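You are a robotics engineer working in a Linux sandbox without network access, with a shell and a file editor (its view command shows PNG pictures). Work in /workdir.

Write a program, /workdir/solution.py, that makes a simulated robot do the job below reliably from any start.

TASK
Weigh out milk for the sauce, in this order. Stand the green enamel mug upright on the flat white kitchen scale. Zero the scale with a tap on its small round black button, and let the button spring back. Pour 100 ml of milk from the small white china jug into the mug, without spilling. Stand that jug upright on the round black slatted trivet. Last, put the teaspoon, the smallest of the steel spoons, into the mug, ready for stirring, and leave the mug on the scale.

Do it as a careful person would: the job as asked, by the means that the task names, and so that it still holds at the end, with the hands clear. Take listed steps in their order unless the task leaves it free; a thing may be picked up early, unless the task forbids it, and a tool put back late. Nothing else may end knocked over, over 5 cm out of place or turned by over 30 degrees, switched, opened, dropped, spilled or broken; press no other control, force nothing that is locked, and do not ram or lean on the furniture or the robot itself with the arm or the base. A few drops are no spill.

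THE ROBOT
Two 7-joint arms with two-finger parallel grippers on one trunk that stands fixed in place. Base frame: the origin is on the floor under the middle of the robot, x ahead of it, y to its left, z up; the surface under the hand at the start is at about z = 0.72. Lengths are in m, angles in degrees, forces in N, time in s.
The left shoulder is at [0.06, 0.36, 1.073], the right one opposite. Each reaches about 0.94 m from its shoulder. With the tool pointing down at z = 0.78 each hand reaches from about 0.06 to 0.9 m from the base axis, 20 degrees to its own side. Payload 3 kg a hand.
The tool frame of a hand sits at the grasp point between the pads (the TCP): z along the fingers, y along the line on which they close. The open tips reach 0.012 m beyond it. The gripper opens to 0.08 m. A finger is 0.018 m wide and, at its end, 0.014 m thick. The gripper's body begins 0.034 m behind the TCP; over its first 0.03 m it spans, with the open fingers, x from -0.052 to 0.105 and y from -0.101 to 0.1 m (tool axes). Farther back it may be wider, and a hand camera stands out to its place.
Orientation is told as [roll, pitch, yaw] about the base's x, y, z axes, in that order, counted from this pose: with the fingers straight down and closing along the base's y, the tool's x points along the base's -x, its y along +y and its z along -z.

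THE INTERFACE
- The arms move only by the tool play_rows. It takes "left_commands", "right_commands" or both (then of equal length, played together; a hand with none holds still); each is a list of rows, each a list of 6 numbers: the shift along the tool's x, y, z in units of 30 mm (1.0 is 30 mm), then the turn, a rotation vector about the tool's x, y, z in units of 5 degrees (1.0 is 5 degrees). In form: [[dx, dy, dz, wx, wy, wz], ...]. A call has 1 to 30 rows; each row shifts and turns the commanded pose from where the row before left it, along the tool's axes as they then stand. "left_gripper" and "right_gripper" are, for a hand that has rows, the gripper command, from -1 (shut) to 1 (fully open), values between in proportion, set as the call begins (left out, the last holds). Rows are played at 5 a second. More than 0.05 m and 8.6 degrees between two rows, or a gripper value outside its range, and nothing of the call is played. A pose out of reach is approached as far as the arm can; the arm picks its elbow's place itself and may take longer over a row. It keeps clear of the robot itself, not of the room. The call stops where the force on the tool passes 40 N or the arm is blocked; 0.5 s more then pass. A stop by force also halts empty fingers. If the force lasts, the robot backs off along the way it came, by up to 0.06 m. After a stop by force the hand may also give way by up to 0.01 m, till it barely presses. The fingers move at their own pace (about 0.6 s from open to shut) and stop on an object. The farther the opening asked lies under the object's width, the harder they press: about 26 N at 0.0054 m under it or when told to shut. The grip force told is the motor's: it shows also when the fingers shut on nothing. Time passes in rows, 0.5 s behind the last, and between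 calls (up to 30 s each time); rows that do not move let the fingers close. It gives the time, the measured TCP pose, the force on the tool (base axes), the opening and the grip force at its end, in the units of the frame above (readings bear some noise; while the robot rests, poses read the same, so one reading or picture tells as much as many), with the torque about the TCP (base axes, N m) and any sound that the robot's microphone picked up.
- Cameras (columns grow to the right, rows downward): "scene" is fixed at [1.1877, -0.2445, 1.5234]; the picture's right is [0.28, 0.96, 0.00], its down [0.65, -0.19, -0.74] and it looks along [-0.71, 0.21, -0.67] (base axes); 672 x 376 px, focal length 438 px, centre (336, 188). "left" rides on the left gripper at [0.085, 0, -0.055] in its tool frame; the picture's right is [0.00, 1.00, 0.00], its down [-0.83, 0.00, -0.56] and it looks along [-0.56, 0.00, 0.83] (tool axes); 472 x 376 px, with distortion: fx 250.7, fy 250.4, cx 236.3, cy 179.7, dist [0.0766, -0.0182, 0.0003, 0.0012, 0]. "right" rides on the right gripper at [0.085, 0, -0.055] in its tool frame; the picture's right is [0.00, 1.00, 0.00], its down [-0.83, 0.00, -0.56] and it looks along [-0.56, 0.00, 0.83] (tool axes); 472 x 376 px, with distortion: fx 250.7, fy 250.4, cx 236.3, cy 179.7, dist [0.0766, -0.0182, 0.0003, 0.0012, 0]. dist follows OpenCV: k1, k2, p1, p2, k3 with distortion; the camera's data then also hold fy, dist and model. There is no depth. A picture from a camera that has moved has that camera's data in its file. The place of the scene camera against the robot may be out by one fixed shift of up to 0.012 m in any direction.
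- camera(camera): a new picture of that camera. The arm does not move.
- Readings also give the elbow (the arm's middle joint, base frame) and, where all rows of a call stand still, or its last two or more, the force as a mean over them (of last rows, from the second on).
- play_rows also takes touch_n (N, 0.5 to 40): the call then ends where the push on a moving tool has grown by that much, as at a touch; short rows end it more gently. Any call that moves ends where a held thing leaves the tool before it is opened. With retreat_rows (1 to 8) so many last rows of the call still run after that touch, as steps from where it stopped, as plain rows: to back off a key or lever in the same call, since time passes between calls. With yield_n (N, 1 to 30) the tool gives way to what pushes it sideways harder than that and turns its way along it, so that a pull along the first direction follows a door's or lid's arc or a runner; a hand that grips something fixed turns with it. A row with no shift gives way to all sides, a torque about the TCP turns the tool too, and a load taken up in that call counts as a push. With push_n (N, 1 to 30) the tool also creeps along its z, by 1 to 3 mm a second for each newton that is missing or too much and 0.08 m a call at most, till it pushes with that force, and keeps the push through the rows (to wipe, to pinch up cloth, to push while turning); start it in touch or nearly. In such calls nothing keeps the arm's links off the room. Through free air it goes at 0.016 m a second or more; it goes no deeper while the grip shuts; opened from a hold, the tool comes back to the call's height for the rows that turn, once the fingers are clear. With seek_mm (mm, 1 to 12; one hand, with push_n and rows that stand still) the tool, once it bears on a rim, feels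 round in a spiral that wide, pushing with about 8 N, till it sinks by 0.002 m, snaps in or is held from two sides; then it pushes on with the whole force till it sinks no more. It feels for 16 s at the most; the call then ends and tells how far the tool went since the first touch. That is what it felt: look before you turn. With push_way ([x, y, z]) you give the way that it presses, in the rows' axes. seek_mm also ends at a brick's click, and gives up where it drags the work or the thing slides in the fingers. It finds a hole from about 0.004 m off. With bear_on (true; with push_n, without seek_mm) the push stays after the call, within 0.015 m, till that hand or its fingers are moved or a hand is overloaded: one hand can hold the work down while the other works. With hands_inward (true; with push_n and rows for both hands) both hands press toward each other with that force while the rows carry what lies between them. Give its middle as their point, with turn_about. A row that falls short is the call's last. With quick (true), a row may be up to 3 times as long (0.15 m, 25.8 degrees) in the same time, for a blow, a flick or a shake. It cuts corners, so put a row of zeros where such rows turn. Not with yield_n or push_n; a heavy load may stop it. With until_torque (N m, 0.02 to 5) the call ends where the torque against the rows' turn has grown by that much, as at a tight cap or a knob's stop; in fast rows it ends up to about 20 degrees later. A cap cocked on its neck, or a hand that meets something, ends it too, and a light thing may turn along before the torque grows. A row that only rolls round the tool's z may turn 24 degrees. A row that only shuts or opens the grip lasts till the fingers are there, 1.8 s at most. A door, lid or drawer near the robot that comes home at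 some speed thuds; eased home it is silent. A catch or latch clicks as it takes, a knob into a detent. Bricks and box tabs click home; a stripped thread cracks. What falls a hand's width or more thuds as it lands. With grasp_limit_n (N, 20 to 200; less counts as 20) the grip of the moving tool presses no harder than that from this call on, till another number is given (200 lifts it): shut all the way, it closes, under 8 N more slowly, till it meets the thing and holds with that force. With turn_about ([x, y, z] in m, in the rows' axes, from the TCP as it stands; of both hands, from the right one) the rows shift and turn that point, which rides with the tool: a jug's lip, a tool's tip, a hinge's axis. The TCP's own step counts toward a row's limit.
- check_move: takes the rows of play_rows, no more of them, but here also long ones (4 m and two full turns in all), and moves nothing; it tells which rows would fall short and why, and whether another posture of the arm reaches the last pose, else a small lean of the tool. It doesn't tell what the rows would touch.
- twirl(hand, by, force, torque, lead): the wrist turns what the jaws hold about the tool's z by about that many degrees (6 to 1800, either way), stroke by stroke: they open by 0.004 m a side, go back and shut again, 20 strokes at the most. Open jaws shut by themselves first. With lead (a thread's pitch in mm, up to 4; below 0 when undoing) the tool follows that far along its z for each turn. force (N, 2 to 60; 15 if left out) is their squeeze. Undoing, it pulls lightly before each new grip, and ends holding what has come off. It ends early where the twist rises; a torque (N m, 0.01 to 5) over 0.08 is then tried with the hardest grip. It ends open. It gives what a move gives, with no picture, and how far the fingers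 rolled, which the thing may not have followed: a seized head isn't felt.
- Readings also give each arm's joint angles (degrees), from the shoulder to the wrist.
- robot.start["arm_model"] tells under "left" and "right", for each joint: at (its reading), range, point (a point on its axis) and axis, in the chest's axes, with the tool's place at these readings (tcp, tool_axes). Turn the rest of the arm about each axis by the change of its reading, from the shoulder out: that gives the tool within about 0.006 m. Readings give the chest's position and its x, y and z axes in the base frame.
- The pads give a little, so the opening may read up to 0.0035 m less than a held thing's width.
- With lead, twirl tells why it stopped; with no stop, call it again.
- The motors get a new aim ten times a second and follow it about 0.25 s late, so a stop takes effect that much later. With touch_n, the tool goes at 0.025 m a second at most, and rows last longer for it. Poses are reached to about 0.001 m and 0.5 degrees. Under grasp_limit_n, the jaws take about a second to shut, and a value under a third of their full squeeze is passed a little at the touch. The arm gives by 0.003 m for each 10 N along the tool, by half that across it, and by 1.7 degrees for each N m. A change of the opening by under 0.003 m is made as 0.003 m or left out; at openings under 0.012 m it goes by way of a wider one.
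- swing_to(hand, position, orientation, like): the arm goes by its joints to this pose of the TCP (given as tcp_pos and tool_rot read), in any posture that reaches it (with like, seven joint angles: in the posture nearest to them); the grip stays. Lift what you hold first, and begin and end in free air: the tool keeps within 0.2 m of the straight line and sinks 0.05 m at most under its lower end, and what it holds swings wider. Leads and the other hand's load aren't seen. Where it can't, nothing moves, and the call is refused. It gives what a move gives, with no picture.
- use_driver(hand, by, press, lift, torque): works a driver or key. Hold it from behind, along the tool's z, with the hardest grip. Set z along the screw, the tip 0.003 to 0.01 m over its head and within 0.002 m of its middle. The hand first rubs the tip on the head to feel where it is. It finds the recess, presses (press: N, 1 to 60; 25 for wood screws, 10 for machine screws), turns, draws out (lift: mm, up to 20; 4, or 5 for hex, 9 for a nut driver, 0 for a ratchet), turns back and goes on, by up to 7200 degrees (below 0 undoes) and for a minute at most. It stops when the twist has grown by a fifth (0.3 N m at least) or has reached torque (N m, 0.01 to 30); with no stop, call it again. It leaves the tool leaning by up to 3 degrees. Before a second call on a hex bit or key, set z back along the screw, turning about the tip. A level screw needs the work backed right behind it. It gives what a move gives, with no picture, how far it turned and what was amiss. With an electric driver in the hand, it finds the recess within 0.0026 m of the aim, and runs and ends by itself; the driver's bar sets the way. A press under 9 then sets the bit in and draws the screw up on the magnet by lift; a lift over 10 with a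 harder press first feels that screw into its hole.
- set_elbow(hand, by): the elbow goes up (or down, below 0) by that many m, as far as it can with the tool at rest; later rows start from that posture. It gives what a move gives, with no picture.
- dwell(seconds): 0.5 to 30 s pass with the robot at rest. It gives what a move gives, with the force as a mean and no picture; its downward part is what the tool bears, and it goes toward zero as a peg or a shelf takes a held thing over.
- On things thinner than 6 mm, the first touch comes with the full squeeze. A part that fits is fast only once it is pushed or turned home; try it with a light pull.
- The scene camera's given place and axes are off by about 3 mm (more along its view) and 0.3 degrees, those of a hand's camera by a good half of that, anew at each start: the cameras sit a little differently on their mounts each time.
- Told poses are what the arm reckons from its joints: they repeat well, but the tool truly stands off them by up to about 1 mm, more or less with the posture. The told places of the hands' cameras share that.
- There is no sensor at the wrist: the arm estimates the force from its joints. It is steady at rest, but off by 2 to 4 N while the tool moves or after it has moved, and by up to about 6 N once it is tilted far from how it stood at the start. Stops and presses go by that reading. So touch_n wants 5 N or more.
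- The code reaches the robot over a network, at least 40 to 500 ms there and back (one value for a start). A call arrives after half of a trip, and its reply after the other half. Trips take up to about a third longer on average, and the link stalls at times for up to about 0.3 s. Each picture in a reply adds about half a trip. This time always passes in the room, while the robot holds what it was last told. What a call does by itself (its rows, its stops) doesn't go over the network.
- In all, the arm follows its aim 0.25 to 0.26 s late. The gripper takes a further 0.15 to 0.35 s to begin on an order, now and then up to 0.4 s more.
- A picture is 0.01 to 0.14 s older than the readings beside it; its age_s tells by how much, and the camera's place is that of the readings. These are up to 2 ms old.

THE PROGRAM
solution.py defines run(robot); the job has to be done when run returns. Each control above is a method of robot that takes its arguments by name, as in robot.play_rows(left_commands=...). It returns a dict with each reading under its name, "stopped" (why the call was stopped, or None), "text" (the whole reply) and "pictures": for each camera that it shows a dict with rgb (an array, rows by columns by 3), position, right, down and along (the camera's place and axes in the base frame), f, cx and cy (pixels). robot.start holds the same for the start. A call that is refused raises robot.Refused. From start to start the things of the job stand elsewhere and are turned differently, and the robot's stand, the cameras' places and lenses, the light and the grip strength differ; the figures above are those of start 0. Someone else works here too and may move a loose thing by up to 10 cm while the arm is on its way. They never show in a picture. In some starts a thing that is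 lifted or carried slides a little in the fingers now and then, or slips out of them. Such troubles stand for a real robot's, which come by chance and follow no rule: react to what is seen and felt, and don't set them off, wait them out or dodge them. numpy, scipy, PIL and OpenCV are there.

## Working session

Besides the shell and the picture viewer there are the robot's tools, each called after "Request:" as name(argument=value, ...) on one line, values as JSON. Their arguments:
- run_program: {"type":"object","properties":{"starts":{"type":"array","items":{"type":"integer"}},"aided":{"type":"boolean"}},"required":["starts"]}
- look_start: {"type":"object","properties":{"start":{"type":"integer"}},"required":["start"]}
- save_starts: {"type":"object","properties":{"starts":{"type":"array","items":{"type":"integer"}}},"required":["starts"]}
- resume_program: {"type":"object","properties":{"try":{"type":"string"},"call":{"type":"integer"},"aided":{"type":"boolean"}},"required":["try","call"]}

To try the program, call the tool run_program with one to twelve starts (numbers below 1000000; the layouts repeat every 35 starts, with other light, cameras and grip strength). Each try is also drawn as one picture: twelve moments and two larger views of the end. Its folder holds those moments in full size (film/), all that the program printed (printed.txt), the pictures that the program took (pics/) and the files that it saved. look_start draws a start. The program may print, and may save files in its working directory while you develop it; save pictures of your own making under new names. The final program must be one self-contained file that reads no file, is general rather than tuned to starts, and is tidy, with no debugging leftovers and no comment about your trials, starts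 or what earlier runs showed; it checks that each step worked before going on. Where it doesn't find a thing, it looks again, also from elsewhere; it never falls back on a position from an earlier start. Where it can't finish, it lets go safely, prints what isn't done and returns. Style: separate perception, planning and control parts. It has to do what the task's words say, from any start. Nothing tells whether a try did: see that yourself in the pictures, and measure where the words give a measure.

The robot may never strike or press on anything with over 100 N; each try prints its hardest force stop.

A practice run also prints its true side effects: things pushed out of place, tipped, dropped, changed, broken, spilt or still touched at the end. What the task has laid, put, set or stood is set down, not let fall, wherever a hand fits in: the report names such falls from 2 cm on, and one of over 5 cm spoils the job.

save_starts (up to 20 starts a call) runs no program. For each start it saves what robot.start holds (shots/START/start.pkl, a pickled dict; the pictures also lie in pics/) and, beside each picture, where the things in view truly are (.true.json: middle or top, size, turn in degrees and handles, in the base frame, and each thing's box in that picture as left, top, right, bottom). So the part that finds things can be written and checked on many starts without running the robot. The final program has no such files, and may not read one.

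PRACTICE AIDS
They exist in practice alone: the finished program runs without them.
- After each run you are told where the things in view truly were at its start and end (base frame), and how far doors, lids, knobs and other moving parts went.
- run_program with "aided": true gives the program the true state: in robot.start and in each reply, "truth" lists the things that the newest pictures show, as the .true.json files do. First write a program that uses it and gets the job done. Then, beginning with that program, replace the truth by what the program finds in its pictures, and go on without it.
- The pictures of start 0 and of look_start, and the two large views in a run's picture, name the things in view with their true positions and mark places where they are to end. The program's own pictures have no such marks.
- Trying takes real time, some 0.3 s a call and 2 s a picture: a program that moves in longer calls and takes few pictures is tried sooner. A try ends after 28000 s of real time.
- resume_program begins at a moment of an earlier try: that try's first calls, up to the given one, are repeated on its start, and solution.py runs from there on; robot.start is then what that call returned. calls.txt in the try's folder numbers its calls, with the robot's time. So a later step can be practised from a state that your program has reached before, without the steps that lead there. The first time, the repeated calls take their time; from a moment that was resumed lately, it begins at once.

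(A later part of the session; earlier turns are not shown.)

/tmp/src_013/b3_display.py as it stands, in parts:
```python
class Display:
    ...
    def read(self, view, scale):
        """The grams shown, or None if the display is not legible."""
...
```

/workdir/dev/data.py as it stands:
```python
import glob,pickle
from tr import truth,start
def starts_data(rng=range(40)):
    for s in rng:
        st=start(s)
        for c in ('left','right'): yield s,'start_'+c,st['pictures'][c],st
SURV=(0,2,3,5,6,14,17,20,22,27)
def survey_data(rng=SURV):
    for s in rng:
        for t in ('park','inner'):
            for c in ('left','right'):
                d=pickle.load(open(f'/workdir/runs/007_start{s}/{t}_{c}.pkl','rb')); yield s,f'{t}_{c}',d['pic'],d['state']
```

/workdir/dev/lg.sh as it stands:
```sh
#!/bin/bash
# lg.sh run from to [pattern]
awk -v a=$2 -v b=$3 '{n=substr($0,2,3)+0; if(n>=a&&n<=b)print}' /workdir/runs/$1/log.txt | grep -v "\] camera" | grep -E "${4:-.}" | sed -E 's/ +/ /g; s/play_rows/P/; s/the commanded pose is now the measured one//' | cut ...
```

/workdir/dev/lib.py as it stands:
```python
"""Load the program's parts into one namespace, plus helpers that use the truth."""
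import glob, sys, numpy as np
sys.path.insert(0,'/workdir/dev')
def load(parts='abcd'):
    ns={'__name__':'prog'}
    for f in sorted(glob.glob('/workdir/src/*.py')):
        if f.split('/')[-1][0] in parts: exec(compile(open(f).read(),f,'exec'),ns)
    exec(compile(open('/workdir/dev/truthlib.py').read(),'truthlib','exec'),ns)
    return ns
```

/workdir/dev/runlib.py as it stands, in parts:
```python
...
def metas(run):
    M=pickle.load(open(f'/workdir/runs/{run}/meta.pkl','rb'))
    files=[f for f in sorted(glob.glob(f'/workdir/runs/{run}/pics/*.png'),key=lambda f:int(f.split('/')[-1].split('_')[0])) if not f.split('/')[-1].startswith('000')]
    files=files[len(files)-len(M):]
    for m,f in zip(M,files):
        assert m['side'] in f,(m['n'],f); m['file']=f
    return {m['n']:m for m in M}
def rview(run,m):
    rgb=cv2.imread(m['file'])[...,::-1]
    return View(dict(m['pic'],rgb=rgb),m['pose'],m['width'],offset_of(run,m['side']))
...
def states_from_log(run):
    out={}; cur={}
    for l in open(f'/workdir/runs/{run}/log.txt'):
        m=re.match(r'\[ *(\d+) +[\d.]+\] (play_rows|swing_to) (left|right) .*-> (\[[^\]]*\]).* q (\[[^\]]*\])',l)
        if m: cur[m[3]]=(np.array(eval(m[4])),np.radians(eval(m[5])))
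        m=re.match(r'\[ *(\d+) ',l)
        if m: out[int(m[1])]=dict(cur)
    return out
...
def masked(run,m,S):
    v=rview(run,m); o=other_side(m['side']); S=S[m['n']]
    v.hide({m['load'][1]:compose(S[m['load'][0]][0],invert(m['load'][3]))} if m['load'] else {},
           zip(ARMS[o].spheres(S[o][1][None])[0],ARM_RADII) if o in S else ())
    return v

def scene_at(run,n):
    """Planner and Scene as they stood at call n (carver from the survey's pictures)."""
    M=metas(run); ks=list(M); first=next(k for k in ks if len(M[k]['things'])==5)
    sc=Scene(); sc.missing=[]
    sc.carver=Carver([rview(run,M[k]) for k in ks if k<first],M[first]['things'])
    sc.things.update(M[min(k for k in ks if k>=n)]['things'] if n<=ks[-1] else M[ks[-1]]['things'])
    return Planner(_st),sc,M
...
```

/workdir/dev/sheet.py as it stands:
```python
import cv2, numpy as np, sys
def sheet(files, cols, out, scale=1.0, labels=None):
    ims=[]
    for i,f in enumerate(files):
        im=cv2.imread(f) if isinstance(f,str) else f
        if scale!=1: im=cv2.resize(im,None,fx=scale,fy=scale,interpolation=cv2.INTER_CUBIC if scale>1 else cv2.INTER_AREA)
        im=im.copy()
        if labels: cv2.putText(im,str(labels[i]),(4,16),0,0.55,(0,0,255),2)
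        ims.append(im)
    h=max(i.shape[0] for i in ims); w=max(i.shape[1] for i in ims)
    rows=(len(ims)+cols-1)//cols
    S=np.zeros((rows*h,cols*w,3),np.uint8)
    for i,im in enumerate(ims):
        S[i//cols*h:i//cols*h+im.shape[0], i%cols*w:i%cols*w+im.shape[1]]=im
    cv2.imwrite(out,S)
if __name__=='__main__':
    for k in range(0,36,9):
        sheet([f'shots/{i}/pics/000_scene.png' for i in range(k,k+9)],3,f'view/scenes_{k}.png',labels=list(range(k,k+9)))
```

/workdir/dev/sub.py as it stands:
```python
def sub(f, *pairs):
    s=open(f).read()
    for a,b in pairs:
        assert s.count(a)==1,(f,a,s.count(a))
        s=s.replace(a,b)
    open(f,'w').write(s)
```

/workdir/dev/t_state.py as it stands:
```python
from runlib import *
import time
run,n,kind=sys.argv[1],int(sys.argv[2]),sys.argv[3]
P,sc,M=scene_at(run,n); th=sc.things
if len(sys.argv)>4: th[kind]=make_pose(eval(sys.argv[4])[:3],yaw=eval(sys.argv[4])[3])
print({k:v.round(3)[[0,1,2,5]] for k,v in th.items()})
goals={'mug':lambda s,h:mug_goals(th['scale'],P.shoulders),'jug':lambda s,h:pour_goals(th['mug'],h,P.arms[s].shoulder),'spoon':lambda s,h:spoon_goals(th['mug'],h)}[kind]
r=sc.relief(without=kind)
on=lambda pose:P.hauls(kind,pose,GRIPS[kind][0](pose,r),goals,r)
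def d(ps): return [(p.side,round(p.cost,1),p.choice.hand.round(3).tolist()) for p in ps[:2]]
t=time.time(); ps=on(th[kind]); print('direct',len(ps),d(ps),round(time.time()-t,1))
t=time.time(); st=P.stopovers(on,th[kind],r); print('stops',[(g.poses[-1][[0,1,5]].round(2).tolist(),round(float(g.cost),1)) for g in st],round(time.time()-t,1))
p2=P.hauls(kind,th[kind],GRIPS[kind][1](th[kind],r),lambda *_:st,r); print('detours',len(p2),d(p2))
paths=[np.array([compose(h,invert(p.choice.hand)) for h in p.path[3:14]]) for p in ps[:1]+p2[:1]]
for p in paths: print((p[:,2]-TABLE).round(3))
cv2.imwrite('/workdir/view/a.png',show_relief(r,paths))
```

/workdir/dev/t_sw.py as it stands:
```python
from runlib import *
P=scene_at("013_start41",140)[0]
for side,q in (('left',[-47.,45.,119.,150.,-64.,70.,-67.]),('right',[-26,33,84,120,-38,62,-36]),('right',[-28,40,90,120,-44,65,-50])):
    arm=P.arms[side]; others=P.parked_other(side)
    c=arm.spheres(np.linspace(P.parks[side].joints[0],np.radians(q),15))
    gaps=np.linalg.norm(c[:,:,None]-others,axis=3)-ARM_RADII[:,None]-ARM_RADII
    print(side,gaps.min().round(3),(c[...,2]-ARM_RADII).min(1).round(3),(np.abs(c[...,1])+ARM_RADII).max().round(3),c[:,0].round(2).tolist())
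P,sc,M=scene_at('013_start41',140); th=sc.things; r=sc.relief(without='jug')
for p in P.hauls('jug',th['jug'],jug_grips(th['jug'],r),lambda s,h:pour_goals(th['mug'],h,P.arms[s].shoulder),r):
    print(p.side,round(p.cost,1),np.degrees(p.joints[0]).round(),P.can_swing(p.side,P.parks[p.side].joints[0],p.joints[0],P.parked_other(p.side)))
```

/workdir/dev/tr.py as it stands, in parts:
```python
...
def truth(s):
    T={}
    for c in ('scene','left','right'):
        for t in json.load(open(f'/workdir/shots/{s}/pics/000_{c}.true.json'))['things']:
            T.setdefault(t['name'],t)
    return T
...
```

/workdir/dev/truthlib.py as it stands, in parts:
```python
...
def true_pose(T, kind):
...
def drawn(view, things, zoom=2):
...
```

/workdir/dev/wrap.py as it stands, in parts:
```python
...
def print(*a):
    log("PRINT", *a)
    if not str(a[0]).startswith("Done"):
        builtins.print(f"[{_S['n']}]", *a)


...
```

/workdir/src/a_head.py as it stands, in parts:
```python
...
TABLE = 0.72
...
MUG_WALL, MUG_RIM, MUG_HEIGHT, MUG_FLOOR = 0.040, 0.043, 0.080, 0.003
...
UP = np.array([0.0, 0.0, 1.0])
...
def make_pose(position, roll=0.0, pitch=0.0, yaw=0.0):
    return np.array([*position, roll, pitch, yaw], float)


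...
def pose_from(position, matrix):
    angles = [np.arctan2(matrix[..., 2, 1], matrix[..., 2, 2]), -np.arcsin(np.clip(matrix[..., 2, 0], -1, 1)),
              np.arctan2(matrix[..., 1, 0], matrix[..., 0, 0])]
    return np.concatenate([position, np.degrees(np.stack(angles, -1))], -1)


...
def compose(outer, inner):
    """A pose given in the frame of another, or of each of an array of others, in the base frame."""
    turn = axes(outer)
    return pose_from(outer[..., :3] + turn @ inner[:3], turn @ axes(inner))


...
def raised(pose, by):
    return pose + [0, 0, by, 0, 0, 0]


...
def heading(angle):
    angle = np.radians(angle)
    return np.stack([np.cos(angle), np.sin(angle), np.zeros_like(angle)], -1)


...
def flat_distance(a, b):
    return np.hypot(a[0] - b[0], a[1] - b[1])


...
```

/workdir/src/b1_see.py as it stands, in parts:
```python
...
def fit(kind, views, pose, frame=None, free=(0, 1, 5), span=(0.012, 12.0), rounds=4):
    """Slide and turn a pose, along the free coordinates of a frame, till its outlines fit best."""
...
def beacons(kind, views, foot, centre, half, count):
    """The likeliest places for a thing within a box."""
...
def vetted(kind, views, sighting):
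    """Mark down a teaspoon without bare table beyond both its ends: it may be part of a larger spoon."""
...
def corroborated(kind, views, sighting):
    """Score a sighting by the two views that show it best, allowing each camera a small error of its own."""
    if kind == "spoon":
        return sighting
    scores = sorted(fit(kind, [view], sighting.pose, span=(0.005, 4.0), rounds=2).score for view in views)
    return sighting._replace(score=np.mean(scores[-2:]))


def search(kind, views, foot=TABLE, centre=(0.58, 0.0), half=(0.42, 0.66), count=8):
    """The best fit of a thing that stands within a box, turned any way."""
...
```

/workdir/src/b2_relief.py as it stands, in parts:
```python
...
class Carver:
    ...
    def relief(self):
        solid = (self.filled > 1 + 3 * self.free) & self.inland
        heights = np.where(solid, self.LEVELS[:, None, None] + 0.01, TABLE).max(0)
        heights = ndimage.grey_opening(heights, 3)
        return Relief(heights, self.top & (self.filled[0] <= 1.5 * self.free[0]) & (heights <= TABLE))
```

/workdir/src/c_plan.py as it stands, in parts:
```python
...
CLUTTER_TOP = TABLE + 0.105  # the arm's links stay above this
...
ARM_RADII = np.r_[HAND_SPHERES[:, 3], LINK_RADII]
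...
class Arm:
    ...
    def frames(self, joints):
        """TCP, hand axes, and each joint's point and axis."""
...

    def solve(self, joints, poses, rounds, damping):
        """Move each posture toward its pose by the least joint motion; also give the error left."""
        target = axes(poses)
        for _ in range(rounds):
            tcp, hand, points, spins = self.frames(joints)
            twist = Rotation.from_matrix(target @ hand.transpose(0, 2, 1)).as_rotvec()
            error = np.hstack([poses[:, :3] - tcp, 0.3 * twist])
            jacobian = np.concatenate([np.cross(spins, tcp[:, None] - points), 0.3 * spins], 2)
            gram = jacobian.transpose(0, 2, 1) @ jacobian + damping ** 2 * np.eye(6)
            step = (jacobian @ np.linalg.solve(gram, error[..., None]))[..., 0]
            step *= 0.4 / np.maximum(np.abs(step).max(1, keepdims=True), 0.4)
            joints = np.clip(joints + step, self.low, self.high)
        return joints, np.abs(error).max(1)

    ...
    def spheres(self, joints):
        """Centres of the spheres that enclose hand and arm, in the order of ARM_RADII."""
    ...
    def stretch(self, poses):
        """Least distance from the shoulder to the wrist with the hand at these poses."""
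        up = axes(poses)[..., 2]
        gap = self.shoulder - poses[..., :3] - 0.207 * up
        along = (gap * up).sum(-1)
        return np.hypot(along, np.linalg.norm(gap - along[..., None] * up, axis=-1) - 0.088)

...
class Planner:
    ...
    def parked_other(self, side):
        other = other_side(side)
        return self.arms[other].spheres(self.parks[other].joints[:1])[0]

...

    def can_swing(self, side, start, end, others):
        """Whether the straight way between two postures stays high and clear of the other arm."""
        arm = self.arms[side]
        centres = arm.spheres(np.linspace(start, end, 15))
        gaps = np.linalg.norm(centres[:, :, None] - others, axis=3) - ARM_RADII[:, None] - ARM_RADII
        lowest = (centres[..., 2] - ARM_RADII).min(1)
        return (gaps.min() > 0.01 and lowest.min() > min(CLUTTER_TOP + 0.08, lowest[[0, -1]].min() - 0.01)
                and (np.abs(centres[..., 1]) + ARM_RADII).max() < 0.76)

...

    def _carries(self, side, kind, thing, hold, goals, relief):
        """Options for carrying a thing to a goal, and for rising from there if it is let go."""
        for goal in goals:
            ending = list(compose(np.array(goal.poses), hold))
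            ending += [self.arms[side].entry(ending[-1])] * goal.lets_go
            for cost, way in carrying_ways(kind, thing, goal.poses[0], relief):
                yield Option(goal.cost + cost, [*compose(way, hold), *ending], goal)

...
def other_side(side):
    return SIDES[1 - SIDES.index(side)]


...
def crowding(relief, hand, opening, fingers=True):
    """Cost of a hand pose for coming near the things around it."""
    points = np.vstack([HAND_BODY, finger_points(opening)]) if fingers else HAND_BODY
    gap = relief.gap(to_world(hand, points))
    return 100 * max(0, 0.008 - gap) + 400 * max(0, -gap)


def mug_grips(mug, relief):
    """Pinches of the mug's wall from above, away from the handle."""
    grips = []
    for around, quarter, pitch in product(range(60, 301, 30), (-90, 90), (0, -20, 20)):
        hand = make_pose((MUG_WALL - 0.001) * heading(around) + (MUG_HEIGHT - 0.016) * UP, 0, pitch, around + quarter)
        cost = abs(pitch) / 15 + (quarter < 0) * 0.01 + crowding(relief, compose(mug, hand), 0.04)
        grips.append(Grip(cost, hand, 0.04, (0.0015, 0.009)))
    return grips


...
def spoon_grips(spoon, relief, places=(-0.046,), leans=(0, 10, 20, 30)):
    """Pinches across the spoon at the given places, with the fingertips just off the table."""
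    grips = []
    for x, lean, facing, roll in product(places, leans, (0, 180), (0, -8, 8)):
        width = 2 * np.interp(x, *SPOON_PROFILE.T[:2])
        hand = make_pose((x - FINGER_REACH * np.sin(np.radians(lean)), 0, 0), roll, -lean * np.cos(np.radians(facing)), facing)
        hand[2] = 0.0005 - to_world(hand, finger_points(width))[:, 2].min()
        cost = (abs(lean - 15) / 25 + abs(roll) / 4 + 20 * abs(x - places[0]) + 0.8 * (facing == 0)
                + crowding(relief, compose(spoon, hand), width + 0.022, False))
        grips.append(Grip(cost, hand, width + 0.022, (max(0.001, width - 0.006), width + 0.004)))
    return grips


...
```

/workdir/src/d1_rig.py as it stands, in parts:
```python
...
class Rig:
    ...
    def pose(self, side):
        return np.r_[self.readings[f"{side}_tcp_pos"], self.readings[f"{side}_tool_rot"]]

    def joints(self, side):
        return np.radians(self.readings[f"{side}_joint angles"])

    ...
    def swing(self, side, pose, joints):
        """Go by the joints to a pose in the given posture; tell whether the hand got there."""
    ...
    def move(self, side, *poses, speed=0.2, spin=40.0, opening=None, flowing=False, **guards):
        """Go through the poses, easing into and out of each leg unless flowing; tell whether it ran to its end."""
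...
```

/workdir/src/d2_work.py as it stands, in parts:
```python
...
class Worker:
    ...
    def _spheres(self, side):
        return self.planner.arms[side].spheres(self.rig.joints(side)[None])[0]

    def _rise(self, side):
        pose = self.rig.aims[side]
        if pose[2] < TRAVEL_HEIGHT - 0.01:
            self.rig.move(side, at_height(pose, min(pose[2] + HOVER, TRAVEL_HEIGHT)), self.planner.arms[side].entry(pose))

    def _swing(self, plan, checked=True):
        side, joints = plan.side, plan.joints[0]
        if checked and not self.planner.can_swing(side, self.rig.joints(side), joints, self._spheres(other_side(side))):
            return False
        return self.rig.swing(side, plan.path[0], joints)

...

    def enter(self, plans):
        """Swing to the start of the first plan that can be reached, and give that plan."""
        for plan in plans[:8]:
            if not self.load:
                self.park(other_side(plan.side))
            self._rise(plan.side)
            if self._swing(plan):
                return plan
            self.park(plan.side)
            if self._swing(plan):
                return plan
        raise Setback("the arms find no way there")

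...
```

```bash
cd /workdir/dev && python - <<'EOF'
import re
from sub import sub
s=open('/workdir/src/c_plan.py').read()
a=s.index('    def can_swing'); b=s.index('    def _carries')
s=s[:a]+'''    def swings(self, side, start, end, others):
        """The postures through which an arm gets to the end, directly or by a detour; none if it cannot."""
        arm = self.arms[side]
        if self._can_swing(arm, [start, end], others):
            return [end]
        for share, shift in product((0.5, 0.25, 0.75), ((0, 0, 0.12), (0.1, 0, 0.08), (0, 0.2 * arm.outward, 0))):
            between = start + share * (end - start)
            between = arm.solve(between[None], arm.pose(between)[None] + np.r_[shift, 0, 0, 0], 8, 0.02)[0][0]
            if self._can_swing(arm, [start, between, end], others):
                return [between, end]
        return []

    @staticmethod
    def _can_swing(arm, postures, others):
        """Whether the straight ways between the postures stay high and clear of the other arm."""
        centres = arm.spheres(np.vstack([np.linspace(a, b, 15) for a, b in zip(postures, postures[1:])]))
        gaps = np.linalg.norm(centres[:, :, None] - others, axis=3) - ARM_RADII[:, None] - ARM_RADII
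        lowest = (centres[..., 2] - ARM_RADII).min(1)
        return (gaps.min() > 0.01 and lowest.min() > min(CLUTTER_TOP + 0.08, lowest[[0, -1]].min() - 0.01)
                and (np.abs(centres[..., 1]) + ARM_RADII).max() < 0.76)

'''+s[b:]
open('/workdir/src/c_plan.py','w').write(s)
sub('/workdir/src/c_plan.py',
('''    def solve(self, joints''','''    def pose(self, posture):
        tcp, hand, *_ = self.frames(posture[None])
        return pose_from(tcp[0], hand[0])

    def solve(self, joints'''),
("(max(0.001, width - 0.006), width + 0.004)","(0.0005, width + 0.004)"))
s=open('/workdir/src/d2_work.py').read()
a=s.index('    def _swing'); b=s.index('    def enter')
s=s[:a]+'''    def _swing(self, plan):
        """Swing to the start of a plan; tell whether the arm got there."""
        side = plan.side
        postures = self.planner.swings(side, self.rig.joints(side), plan.joints[0], self._spheres(other_side(side)))
        poses = [self.planner.arms[side].pose(posture) for posture in postures[:-1]] + [plan.path[0]]
        return bool(postures) and all(self.rig.swing(side, *stop) for stop in zip(poses, postures))

    def park(self, side):
        park = self.planner.parks[side]
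        if np.abs(self.rig.joints(side) - park.joints[0]).max() > 0.15:
            self._rise(side)
            if not self._swing(park):
                hand = self.rig.aims[side]
                self.rig.move(side, np.r_[park.path[0][:2], hand[2:]])
                if not self.rig.swing(side, park.path[0], park.joints[0]):
                    self.rig.move(side, park.path[0])

'''+s[b:]
s=s.replace('plans[:8]','plans[:24]')
open('/workdir/src/d2_work.py','w').write(s)
EOF
sed -i 's/P.can_swing(p.side,P.parks\[p.side\].joints\[0\],p.joints\[0\],P.parked_other(p.side))/len(P.swings(p.side,P.parks[p.side].joints[0],p.joints[0],P.parked_other(p.side)))/' t_sw.py; cat >> t_sw.py <<'EOF'
print(np.degrees(P.swings('left',P.parks['left'].joints[0],np.radians([-47.,45.,119.,150.,-64.,70.,-67.]),P.parked_other('left'))).round())
print(np.degrees(P.swings('left',np.radians([37,51,53,70,-40,77,-72]),P.parks['left'].joints[0],P.parked_other('left'))).round())
EOF
python t_sw.py | tail -22; W=200 ./lg.sh 013_start43 0 400 "PRINT|SEE mug" | tail -12; python t_state.py 013_start43 200 mug
```

```text
right 0.229 [1.097 1.087 1.074 1.057 1.038 1.016 0.992 0.969 0.949 0.932 0.922 0.921 0.931 0.953 0.988] 0.615 [[0.37, -0.55, 1.15], [0.4, -0.53, 1.15], [0.43, -0.51, 1.14], [0.47, -0.48, 1.12], [0.5, -0.45, 1.1], [0.52, -0.41, 1.08], [0.55, -0.36, 1.06], [0.56, -0.31, 1.03], [0.57, -0.25, 1.01], [0.57, -0.19, 0.99], [0.56, -0.13, 0.99], [0.55, -0.07, 0.99], [0.53, -0.0, 1.0], [0.51, 0.05, 1.02], [0.49, 0.1, 1.06]]
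right 0.212 [1.097 1.084 1.067 1.047 1.023 0.997 0.97  0.945 0.923 0.907 0.9   0.905 0.924 0.957 1.002] 0.615 [[0.37, -0.55, 1.15], [0.4, -0.53, 1.14], [0.44, -0.51, 1.13], [0.47, -0.48, 1.11], [0.5, -0.44, 1.09], [0.53, -0.4, 1.06], [0.55, -0.35, 1.03], [0.56, -0.29, 1.0], [0.57, -0.23, 0.98], [0.56, -0.16, 0.96], [0.55, -0.09, 0.96], [0.53, -0.03, 0.97], [0.51, 0.03, 0.99], [0.48, 0.09, 1.02], [0.46, 0.13, 1.08]]
right 3.1 [-26.  38.  86. 120. -43.  65. -52.] 2
right 3.5 [-26.  38.  86. 120. -43.  65. -52.] 2
right 3.5 [-26.  38.  86. 120. -43.  65. -52.] 2
left 3.6 [ -61.   42.  106.  139.  -46.   64. -153.] 2
left 3.7 [ -61.   42.  106.  139.  -46.   64. -153.] 2
right 3.9 [-26.  38.  86. 120. -43.  65. -52.] 2
left 4.0 [ -61.   42.  106.  139.  -46.   64. -153.] 2
left 4.1 [ -61.   42.  106.  139.  -46.   64. -153.] 2
right 4.2 [-26.  38.  86. 120. -43.  65. -52.] 2
left 4.3 [ -61.   42.  106.  139.  -46.   64. -153.] 2
right 4.5 [-26.  38.  86. 120. -43.  65. -52.] 2
left 4.7 [ -61.   42.  106.  139.  -46.   64. -153.] 2
right 5.0 [-25.  31.  83. 121. -36.  60. -57.] 1
left 5.2 [ -61.   42.  106.  139.  -46.   64. -153.] 2
right 5.4 [-25.  31.  83. 121. -36.  60. -57.] 1
left 5.6 [ -61.   42.  106.  139.  -46.   64. -153.] 2
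left 6.8 [  47.  -11.   -8.  142.   -2.   49. -186.] 1
left 7.4 [  47.  -11.   -8.  142.   -2.   49. -186.] 1
[]
[]
[ 10 18.0] SEE mug 0.61 [ 0.4885 0.0596 0.72 0. -0. 72.044 ] err [1. 0.9 0. ] [ 0. 0. -2.] tilt 0
[ 13 52.9] SEE mug 0.6 [ 0.4897 0.0619 0.72 0. -0. 74.5132] err [2.1 3.3 0. ] [0. 0. 0.5] tilt 0
[ 15 55.4] SEE mug 0.73 [ 0.4903 0.0631 0.72 0. -0. 74.3287] err [2.7 4.5 0. ] [0. 0. 0.3] tilt 0
[ 34 88.6] SEE mug 0.56 [ 0.8181 0.0573 0.738 0. -0. 123.2903] err [-0.6 3.7 0. ] [0. 0. 0.3] tilt 0
[ 38 96.4] SEE mug 0.66 [ 0.8718 0.0321 0.738 0. -0. 122.9249] err [-3.9 2.5 0. ] [ 0. 0. -0.1] tilt 0
[ 38 96.4] PRINT Trying again: the mug is not where it was.
[ 38 96.4] PRINT Trying again: the arms find no way there.
[ 38 96.4] PRINT Trying again: the arms find no way there.
[ 38 96.4] PRINT Trying again: the arms find no way there.
[ 38 96.4] PRINT Trying again: the arms find no way there.
[ 38 96.4] PRINT Stopped: it went wrong too often. Not done: stand the mug on the scale; zero the scale; pour 100 ml of milk; stand the jug on the trivet; put the teaspoon into the mug; see that all i
{'scale': array([ 0.829,  0.046,  0.72 , -0.154]), 'trivet': array([ 0.508, -0.456,  0.72 ,  0.   ]), 'mug': array([  0.818,   0.057,   0.738, 123.29 ]), 'jug': array([ 0.59 , -0.128,  0.72 , 68.349]), 'spoon': array([  0.556,   0.336,   0.72 , 157.003])}
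direct 45 [('left', np.float64(2.1), [0.02, 0.034, 0.064, 0.0, 0.0, 150.0]), ('left', np.float64(2.5), [0.02, 0.034, 0.064, 0.0, 0.0, 150.0])] 1.1
stops [([0.5, 0.12, 0.0], 2.0), ([0.5, 0.12, 60.0], 1.6), ([0.5, 0.12, 120.0], 1.2), ([0.5, 0.12, 180.0], 1.6), ([0.5, 0.12, 240.0], 2.0), ([0.5, 0.12, 300.0], 2.6), ([0.62, 0.08, 0.0], 2.4), ([0.62, 0.08, 60.0], 2.0), ([0.62, 0.08, 120.0], 1.6), ([0.62, 0.08, 180.0], 2.0), ([0.62, 0.08, 240.0], 2.4), ([0.62, 0.08, 300.0], 3.0)] 14.6
detours 65 [('left', np.float64(2.4), [0.02, 0.034, 0.064, 0.0, 0.0, 150.0]), ('left', np.float64(3.2), [0.02, 0.034, 0.064, 0.0, 0.0, 150.0])]
[0.05 0.05 0.05 0.05 0.05 0.05 0.05 0.05 0.05 0.05 0.05]
[0.05 0.05 0.05 0.05 0.05 0.05 0.03 0.02 0.02 0.02 0.02]
```

```bash
cd /workdir/dev && python - <<'EOF'
from sub import sub
sub('/workdir/src/c_plan.py',
('''        for share, shift in product((0.5, 0.25, 0.75), ((0, 0, 0.12), (0.1, 0, 0.08), (0, 0.2 * arm.outward, 0))):
''','''        shifts = [(0, 0, 0.12), (0.1, 0, 0.2), (0, 0.2 * arm.outward, 0)]
        for share, shift in product((0.5, 0.7, 0.3), shifts):
'''),
('''    for around, quarter, pitch in product(range(60, 301, 30), (-90, 90), (0, -20, 20)):
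        hand = make_pose((MUG_WALL - 0.001) * heading(around) + (MUG_HEIGHT - 0.016) * UP, 0, pitch, around + quarter)
        cost = abs(pitch) / 15 + (quarter < 0) * 0.01 + crowding(relief, compose(mug, hand), 0.04)
''','''    for around, quarter, pitch in product(range(60, 301, 30), (-90, 90), (0, -20, 20, -33, 33)):
        depth = 0.016 if abs(pitch) < 30 else 0.01
        hand = make_pose((MUG_WALL - 0.001) * heading(around) + (MUG_HEIGHT - depth) * UP, 0, pitch, around + quarter)
        cost = (pitch / 17) ** 2 + crowding(relief, compose(mug, hand), 0.04)
'''))
EOF
export OMP_NUM_THREADS=1; python t_sw.py | tail -3; python t_state.py 013_start43 200 mug "(0.885,0.0,0.738,123)" | head -2 &
cat > t_surv.py <<'EOF'
"""True and best false scores of the spoon in the runs' first survey."""
from runlib import *
from data import *
ims=[]
for run in sys.argv[1:]:
    M=metas(run); S=states_from_log(run); ks=list(M); first=next(k for k in ks if len(M[k]['things'])==5)
    vs=[masked(run,M[k],S) if k>2 else rview(run,M[k]) for k in ks if k<first]
    t=true_pose(truth(int(run.split('start')[1])%35),'spoon')
    if t is None: t=next(true_pose(m['truth'],'spoon') for m in M.values() if 'teaspoon' in m['truth'])
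    res=[]
    for place in beacons('spoon',vs,TABLE,(0.58,0),(0.42,0.66),8):
        s=search('spoon',vs,centre=place[:2],half=(0.012,0.012),count=1); res.append((round(float(s.score),2),int(1000*flat_distance(s.pose,t)),s.pose[[0,1,5]].round(2).tolist()))
    print(run,len(vs),sorted(res)[::-1][:3],flush=True)
EOF
python t_surv.py 013_start38 013_start37 013_start40 013_start41 013_start43 013_start50 013_start52 013_start55 013_start58 013_start60 013_start62 013_start68; wait
```

```text
[[-36.  -1.  58. 118. -27. 106. -62.]
 [-47.  45. 119. 150. -64.  70. -67.]]
[]
013_start38 4 [(0.58, 930, [0.4, -0.63, -100.9]), (0.5, 1, [0.59, 0.27, -171.86]), (0.36, 256, [0.85, 0.3, -0.81])]
013_start37 4 [(0.75, 1, [0.4, 0.33, 122.21]), (0.41, 357, [0.75, 0.4, 1.08]), (0.4, 377, [0.77, 0.4, 1.58])]
013_start40 4 [(0.75, 1, [0.46, 0.37, -92.88]), (0.48, 810, [0.99, -0.25, -159.18]), (0.41, 505, [0.94, 0.54, 130.52])]
013_start41 4 [(0.81, 0, [0.27, 0.55, 74.27]), (0.42, 487, [0.75, 0.45, -2.33]), (0.37, 362, [0.62, 0.45, -1.25])]
{'scale': array([ 0.829,  0.046,  0.72 , -0.154]), 'trivet': array([ 0.508, -0.456,  0.72 ,  0.   ]), 'mug': array([  0.885,   0.   ,   0.738, 123.   ]), 'jug': array([ 0.59 , -0.128,  0.72 , 68.349]), 'spoon': array([  0.556,   0.336,   0.72 , 157.003])}
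direct 0 [] 0.0
013_start43 4 [(0.66, 2, [0.56, 0.33, 157.15]), (0.58, 981, [0.4, -0.63, -101.03]), (0.46, 405, [0.93, 0.19, 172.46])]
013_start50 4 [(0.66, 3, [0.33, 0.47, 81.54]), (0.45, 976, [1.03, -0.2, -158.14]), (0.38, 975, [0.98, -0.25, -131.04])]
013_start52 4 [(0.63, 2, [0.38, 0.42, -8.17]), (0.34, 381, [0.75, 0.35, 0.25]), (0.34, 311, [0.68, 0.35, 1.21])]
013_start55 4 [(0.73, 2, [0.49, 0.36, 155.78]), (0.33, 3, [0.49, 0.36, -34.41]), (0.32, 316, [0.8, 0.35, 0.24])]
013_start58 4 [(0.77, 1, [0.38, 0.46, 4.15]), (0.47, 377, [0.76, 0.46, -1.59]), (0.38, 295, [0.67, 0.45, 1.46])]
013_start60 4 [(0.56, 2, [0.29, 0.53, -0.7]), (0.37, 390, [0.67, 0.45, 1.76]), (0.35, 343, [0.62, 0.45, -1.35])]
013_start62 4 [(0.78, 1, [0.53, 0.48, 143.33]), (0.42, 329, [0.85, 0.4, 3.07]), (0.38, 356, [0.87, 0.4, 2.81])]
013_start68 4 [(0.75, 1, [0.36, 0.42, -63.27]), (0.41, 758, [0.43, -0.34, -81.62]), (0.36, 495, [0.86, 0.4, 1.78])]
```

```bash
cd /workdir/dev && cat > t_x.py <<'EOF'
from runlib import *
P,sc,M=scene_at('013_start43',200); r=sc.relief(without='mug')
for xy in ((0.872,0.032),(0.885,0.0)):
    mug=make_pose((*xy,0.738),yaw=123); arm=P.arms['left']
    out=sorted((arm.stretch(np.array([compose(mug,g.hand),raised(compose(mug,g.hand),0.1)])).round(3).tolist(),round(float(g.cost),1),g.hand[4:].tolist()) for g in mug_grips(mug,r))
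    print(out[:8])
run='013_start38'; M=metas(run); ims=[]
for k in list(M)[:4]:
    v=rview(run,M[k]); ims.append(drawn(v,[('spoon',make_pose((0.4,-0.63,0.72),yaw=-101)),('spoon',make_pose((0.59,0.27,0.72),yaw=-172))],1))
sheet([cv2.resize(i,None,fx=1.5,fy=1.5) for i in ims],2,'/workdir/view/a.png')
EOF
python t_x.py
```

```text
[([0.694, 0.683], 3.8, [-33.0, 180.0]), ([0.694, 0.683], 3.8, [33.0, 0.0]), ([0.701, 0.688], 3.8, [-33.0, 210.0]), ([0.701, 0.688], 3.8, [33.0, 30.0]), ([0.708, 0.695], 3.8, [-33.0, 210.0]), ([0.708, 0.695], 3.8, [33.0, 390.0]), ([0.718, 0.711], 1.4, [-20.0, 180.0]), ([0.718, 0.711], 1.4, [20.0, 0.0])]
[([0.718, 0.707], 3.8, [-33.0, 180.0]), ([0.718, 0.707], 3.8, [33.0, 0.0]), ([0.726, 0.713], 3.8, [-33.0, 210.0]), ([0.726, 0.713], 3.8, [33.0, 30.0]), ([0.731, 0.718], 3.8, [-33.0, 210.0]), ([0.731, 0.718], 3.8, [33.0, 390.0]), ([0.74, 0.733], 3.8, [-33.0, 150.0]), ([0.74, 0.733], 3.8, [33.0, -30.0])]
```

View /workdir/view/a.png

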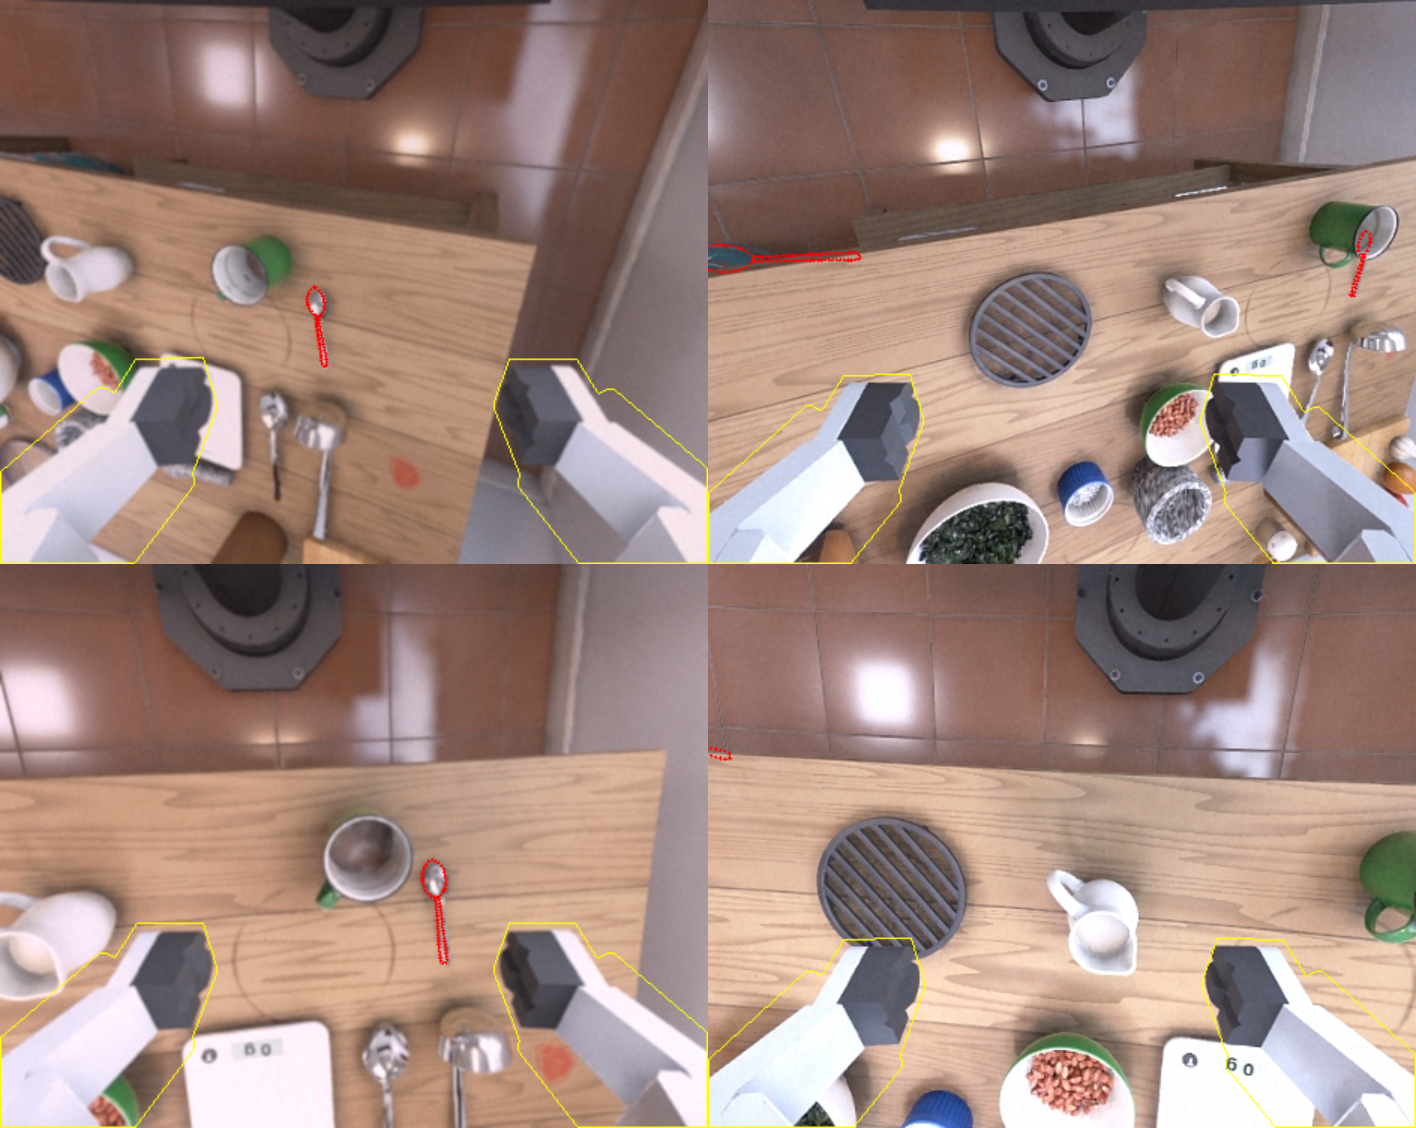

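```bash
cd /workdir/dev && python - <<'EOF'
from sub import sub
sub('/workdir/src/c_plan.py',
('''(0, -20, 20, -33, 33)):
        depth = 0.016 if abs(pitch) < 30 else 0.01
''','''(0, -20, 20, -33, 33, -42, 42)):
        depth = np.interp(abs(pitch), (20, 42), (0.016, 0.006))
'''))
sub('/workdir/src/b1_see.py',
('''    if kind == "spoon":
        return sighting
    scores = sorted(fit(kind, [view], sighting.pose, span=(0.005, 4.0), rounds=2).score for view in views)
''','''    scores = sorted(vetted(kind, [view], fit(kind, [view], sighting.pose, span=(0.003, 2.0), rounds=2)).score
                    for view in views)
'''))
EOF
export OMP_NUM_THREADS=1; python t_surv.py 013_start38 013_start37 013_start40 013_start41 013_start43 013_start50 012_start0 012_start9 > /tmp/a.txt &  python t_surv.py 013_start52 013_start55 013_start58 013_start60 013_start62 013_start68 012_start13 012_start24; wait; cat /tmp/a.txt; cat t_search.py
```

```text
013_start52 4 [(0.7, 2, [0.38, 0.42, -8.17]), (0.42, 374, [0.71, 0.25, 177.09]), (0.39, 381, [0.75, 0.35, 0.25])]
013_start55 4 [(0.76, 2, [0.49, 0.36, 155.78]), (0.39, 316, [0.8, 0.35, 0.24]), (0.38, 417, [0.89, 0.25, 175.04])]
013_start58 4 [(0.77, 1, [0.38, 0.46, 4.15]), (0.41, 377, [0.76, 0.46, -1.59]), (0.35, 1, [0.38, 0.46, -167.87])]
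013_start60 4 [(0.56, 2, [0.29, 0.53, -0.7]), (0.4, 467, [0.72, 0.35, 177.22]), (0.32, 328, [0.6, 0.45, -2.73])]
013_start62 4 [(0.79, 1, [0.53, 0.48, 143.33]), (0.41, 7, [0.53, 0.48, -51.37]), (0.38, 329, [0.85, 0.4, 3.07])]
013_start68 4 [(0.76, 1, [0.36, 0.42, -63.27]), (0.48, 758, [0.43, -0.34, -81.62]), (0.4, 365, [0.73, 0.4, 2.1])]
012_start13 4 [(0.77, 0, [0.4, 0.12, 131.14]), (0.44, 377, [0.73, 0.29, 177.65]), (0.41, 358, [0.71, 0.3, 177.59])]
012_start24 4 [(0.7, 1, [0.47, 0.21, 70.89]), (0.4, 288, [0.72, 0.35, 177.48]), (0.32, 380, [0.76, 0.45, -2.84])]
013_start38 4 [(0.71, 1, [0.59, 0.27, -171.86]), (0.44, 256, [0.85, 0.3, -0.81]), (0.33, 5, [0.59, 0.27, 7.35])]
013_start37 4 [(0.76, 1, [0.4, 0.33, 122.21]), (0.47, 429, [0.83, 0.29, 177.28]), (0.47, 429, [0.83, 0.29, 177.24])]
013_start40 4 [(0.77, 1, [0.46, 0.37, -92.88]), (0.46, 278, [0.73, 0.29, 178.6]), (0.39, 175, [0.64, 0.4, 2.89])]
013_start41 4 [(0.48, 0, [0.27, 0.55, 74.27]), (0.42, 484, [0.71, 0.35, -3.94]), (0.29, 362, [0.62, 0.45, -1.25])]
013_start43 4 [(0.73, 2, [0.56, 0.33, 157.15]), (0.49, 294, [0.85, 0.3, -0.78]), (0.37, 405, [0.93, 0.19, 172.46])]
013_start50 4 [(0.67, 3, [0.33, 0.47, 81.54]), (0.37, 577, [0.9, 0.46, -163.1]), (0.33, 5, [0.33, 0.47, -91.77])]
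012_start0 4 [(0.74, 0, [0.49, 0.39, -140.11]), (0.44, 404, [0.86, 0.25, 175.48]), (0.37, 288, [0.77, 0.35, -168.75])]
012_start9 4 [(0.77, 2, [0.38, 0.34, 127.99]), (0.46, 461, [0.82, 0.2, -176.67]), (0.37, 369, [0.75, 0.3, 1.67])]
import sys,time
from lib import load
ns=load('abc'); globals().update(ns)
from data import *
np.set_printoptions(precision=4,suppress=True,linewidth=220)
mode=sys.argv[1]
for s in map(int,sys.argv[2:]):
    T=completed(truth(s)); V={}
    for _,tag,pic,st in list(starts_data([s]))+(list(survey_data([s])) if s in SURV else []): V[tag]=view_of(pic,st,tag.split('_')[1])
    views=[v for t,v in V.items() if t[0] in mode]
    out=[]; sc=Scene()
    for kind in sc.missing:
        t0=time.time(); p=true_pose(T,kind); r=sc._search(kind,views); dt=time.time()-t0; sc.things[kind]=r.pose
        e=flat_distance(r.pose,p)*1000; a=0 if kind=='trivet' else wrap(r.pose[5]-p[5])
        bad=e>8 or abs(a)>12
        out.append(f'{kind} {r.score:.2f} {e:4.1f} {a:4.0f}'+(f' BAD(true {fit(kind,views,p).score:.2f})' if bad else '')+f' {dt:.0f}s')
    print(s,' | '.join(out),flush=True)
```

```bash
cd /workdir/dev && export OMP_NUM_THREADS=1; (python t_search.py spi 0 2 3 5 6 14 17 20 22 27 > /tmp/a.txt &); python runlib.py 3 013_start41:102,106 013_start60:196,200,55m 013_start52:55m;  W=200 ./lg.sh 013_start60 54 56; W=200 ./lg.sh 013_start52 54 56; grep -c "READ None" ../runs/01[23]*/log.txt | tr '\n' ' '
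```

```text
[ 54 124.3] P right 6 {'right_gripper': -1.0} -> [0.539, 0.1375, 0.8556, 17.8, 28.1, 170.3] w 0.0 g 28.3 F [0.2, 1.3, 0.2] q [17, 58, 52, 85, -76, 82, -77] 
[ 55 124.3] SEE scale 0.7 [ 0.6274 0.196 0.72 0. -0. 0.1044] err [2.4 1. 0. ] [0. 0. 0.1] tilt 0
[ 55 124.3] INPLACE mug False [0.15 0.15 0.41] err [-0.6 2.6 0. ] [ 0. 0. -1.1] tilt 0
[ 55 124.3] SEE mug 0.38 [ 0.6414 0.1991 0.738 0. -0. 119.7206] err [1.4 1.9 0. ] [ 0. 0. -0.3] tilt 0
[ 56 133.2] P right 21 {'touch_n': 8} -> [0.5406, 0.1366, 0.7637, 17.8, 28.2, 169.8] w 0.0 g 28.3 F [-1.6, 0.0, -0.1] q [20, 67, 47, 81, -81, 78, -74] 
[ 54 120.0] P right 6 {'right_gripper': -1.0} -> [0.5352, 0.0357, 0.8549, 11.1, 28.2, 160.0] w 0.0 g 20.6 F [-1.5, -0.5, 1.8] q [-2, 49, 57, 107, -77, 73, -66] 
[ 55 120.0] SEE scale 0.77 [ 0.6251 0.0959 0.72 0. -0. 0.1902] err [0.1 0.9 0. ] [0. 0. 0.2] tilt 0
[ 55 120.0] INPLACE mug False [0.26 0.16 0.47] err [-1.9 1.5 0. ] [ 0. 0. -0.9] tilt 0
[ 55 120.0] SEE mug 0.46 [ 0.6359 0.0925 0.738 0. -0. 112.2637] err [-1.1 1.8 0. ] [ 0. 0. -3.7] tilt 0
[ 56 129.5] P right 21 {'touch_n': 8} -> [0.5363, 0.0373, 0.7633, 11.0, 27.7, 160.4] w 0.0 g 20.5 F [-1.1, -1.8, -0.1] q [3, 58, 50, 103, -84, 69, -62] 
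../runs/012_start0/log.txt:0 ../runs/012_start13/log.txt:6 ../runs/012_start24/log.txt:6 ../runs/012_start9/log.txt:0 ../runs/013_start37/log.txt:0 ../runs/013_start38/log.txt:0 ../runs/013_start40/log.txt:7 ../runs/013_start41/log.txt:8 ../runs/013_start43/log.txt:0 ../runs/013_start50/log.txt:0 ../runs/013_start52/log.txt:13 ../runs/013_start55/log.txt:0 ../runs/013_start58/log.txt:9 ../runs/013_start60/log.txt:6 ../runs/013_start62/log.txt:4 ../runs/013_start68/log.txt:0 
```

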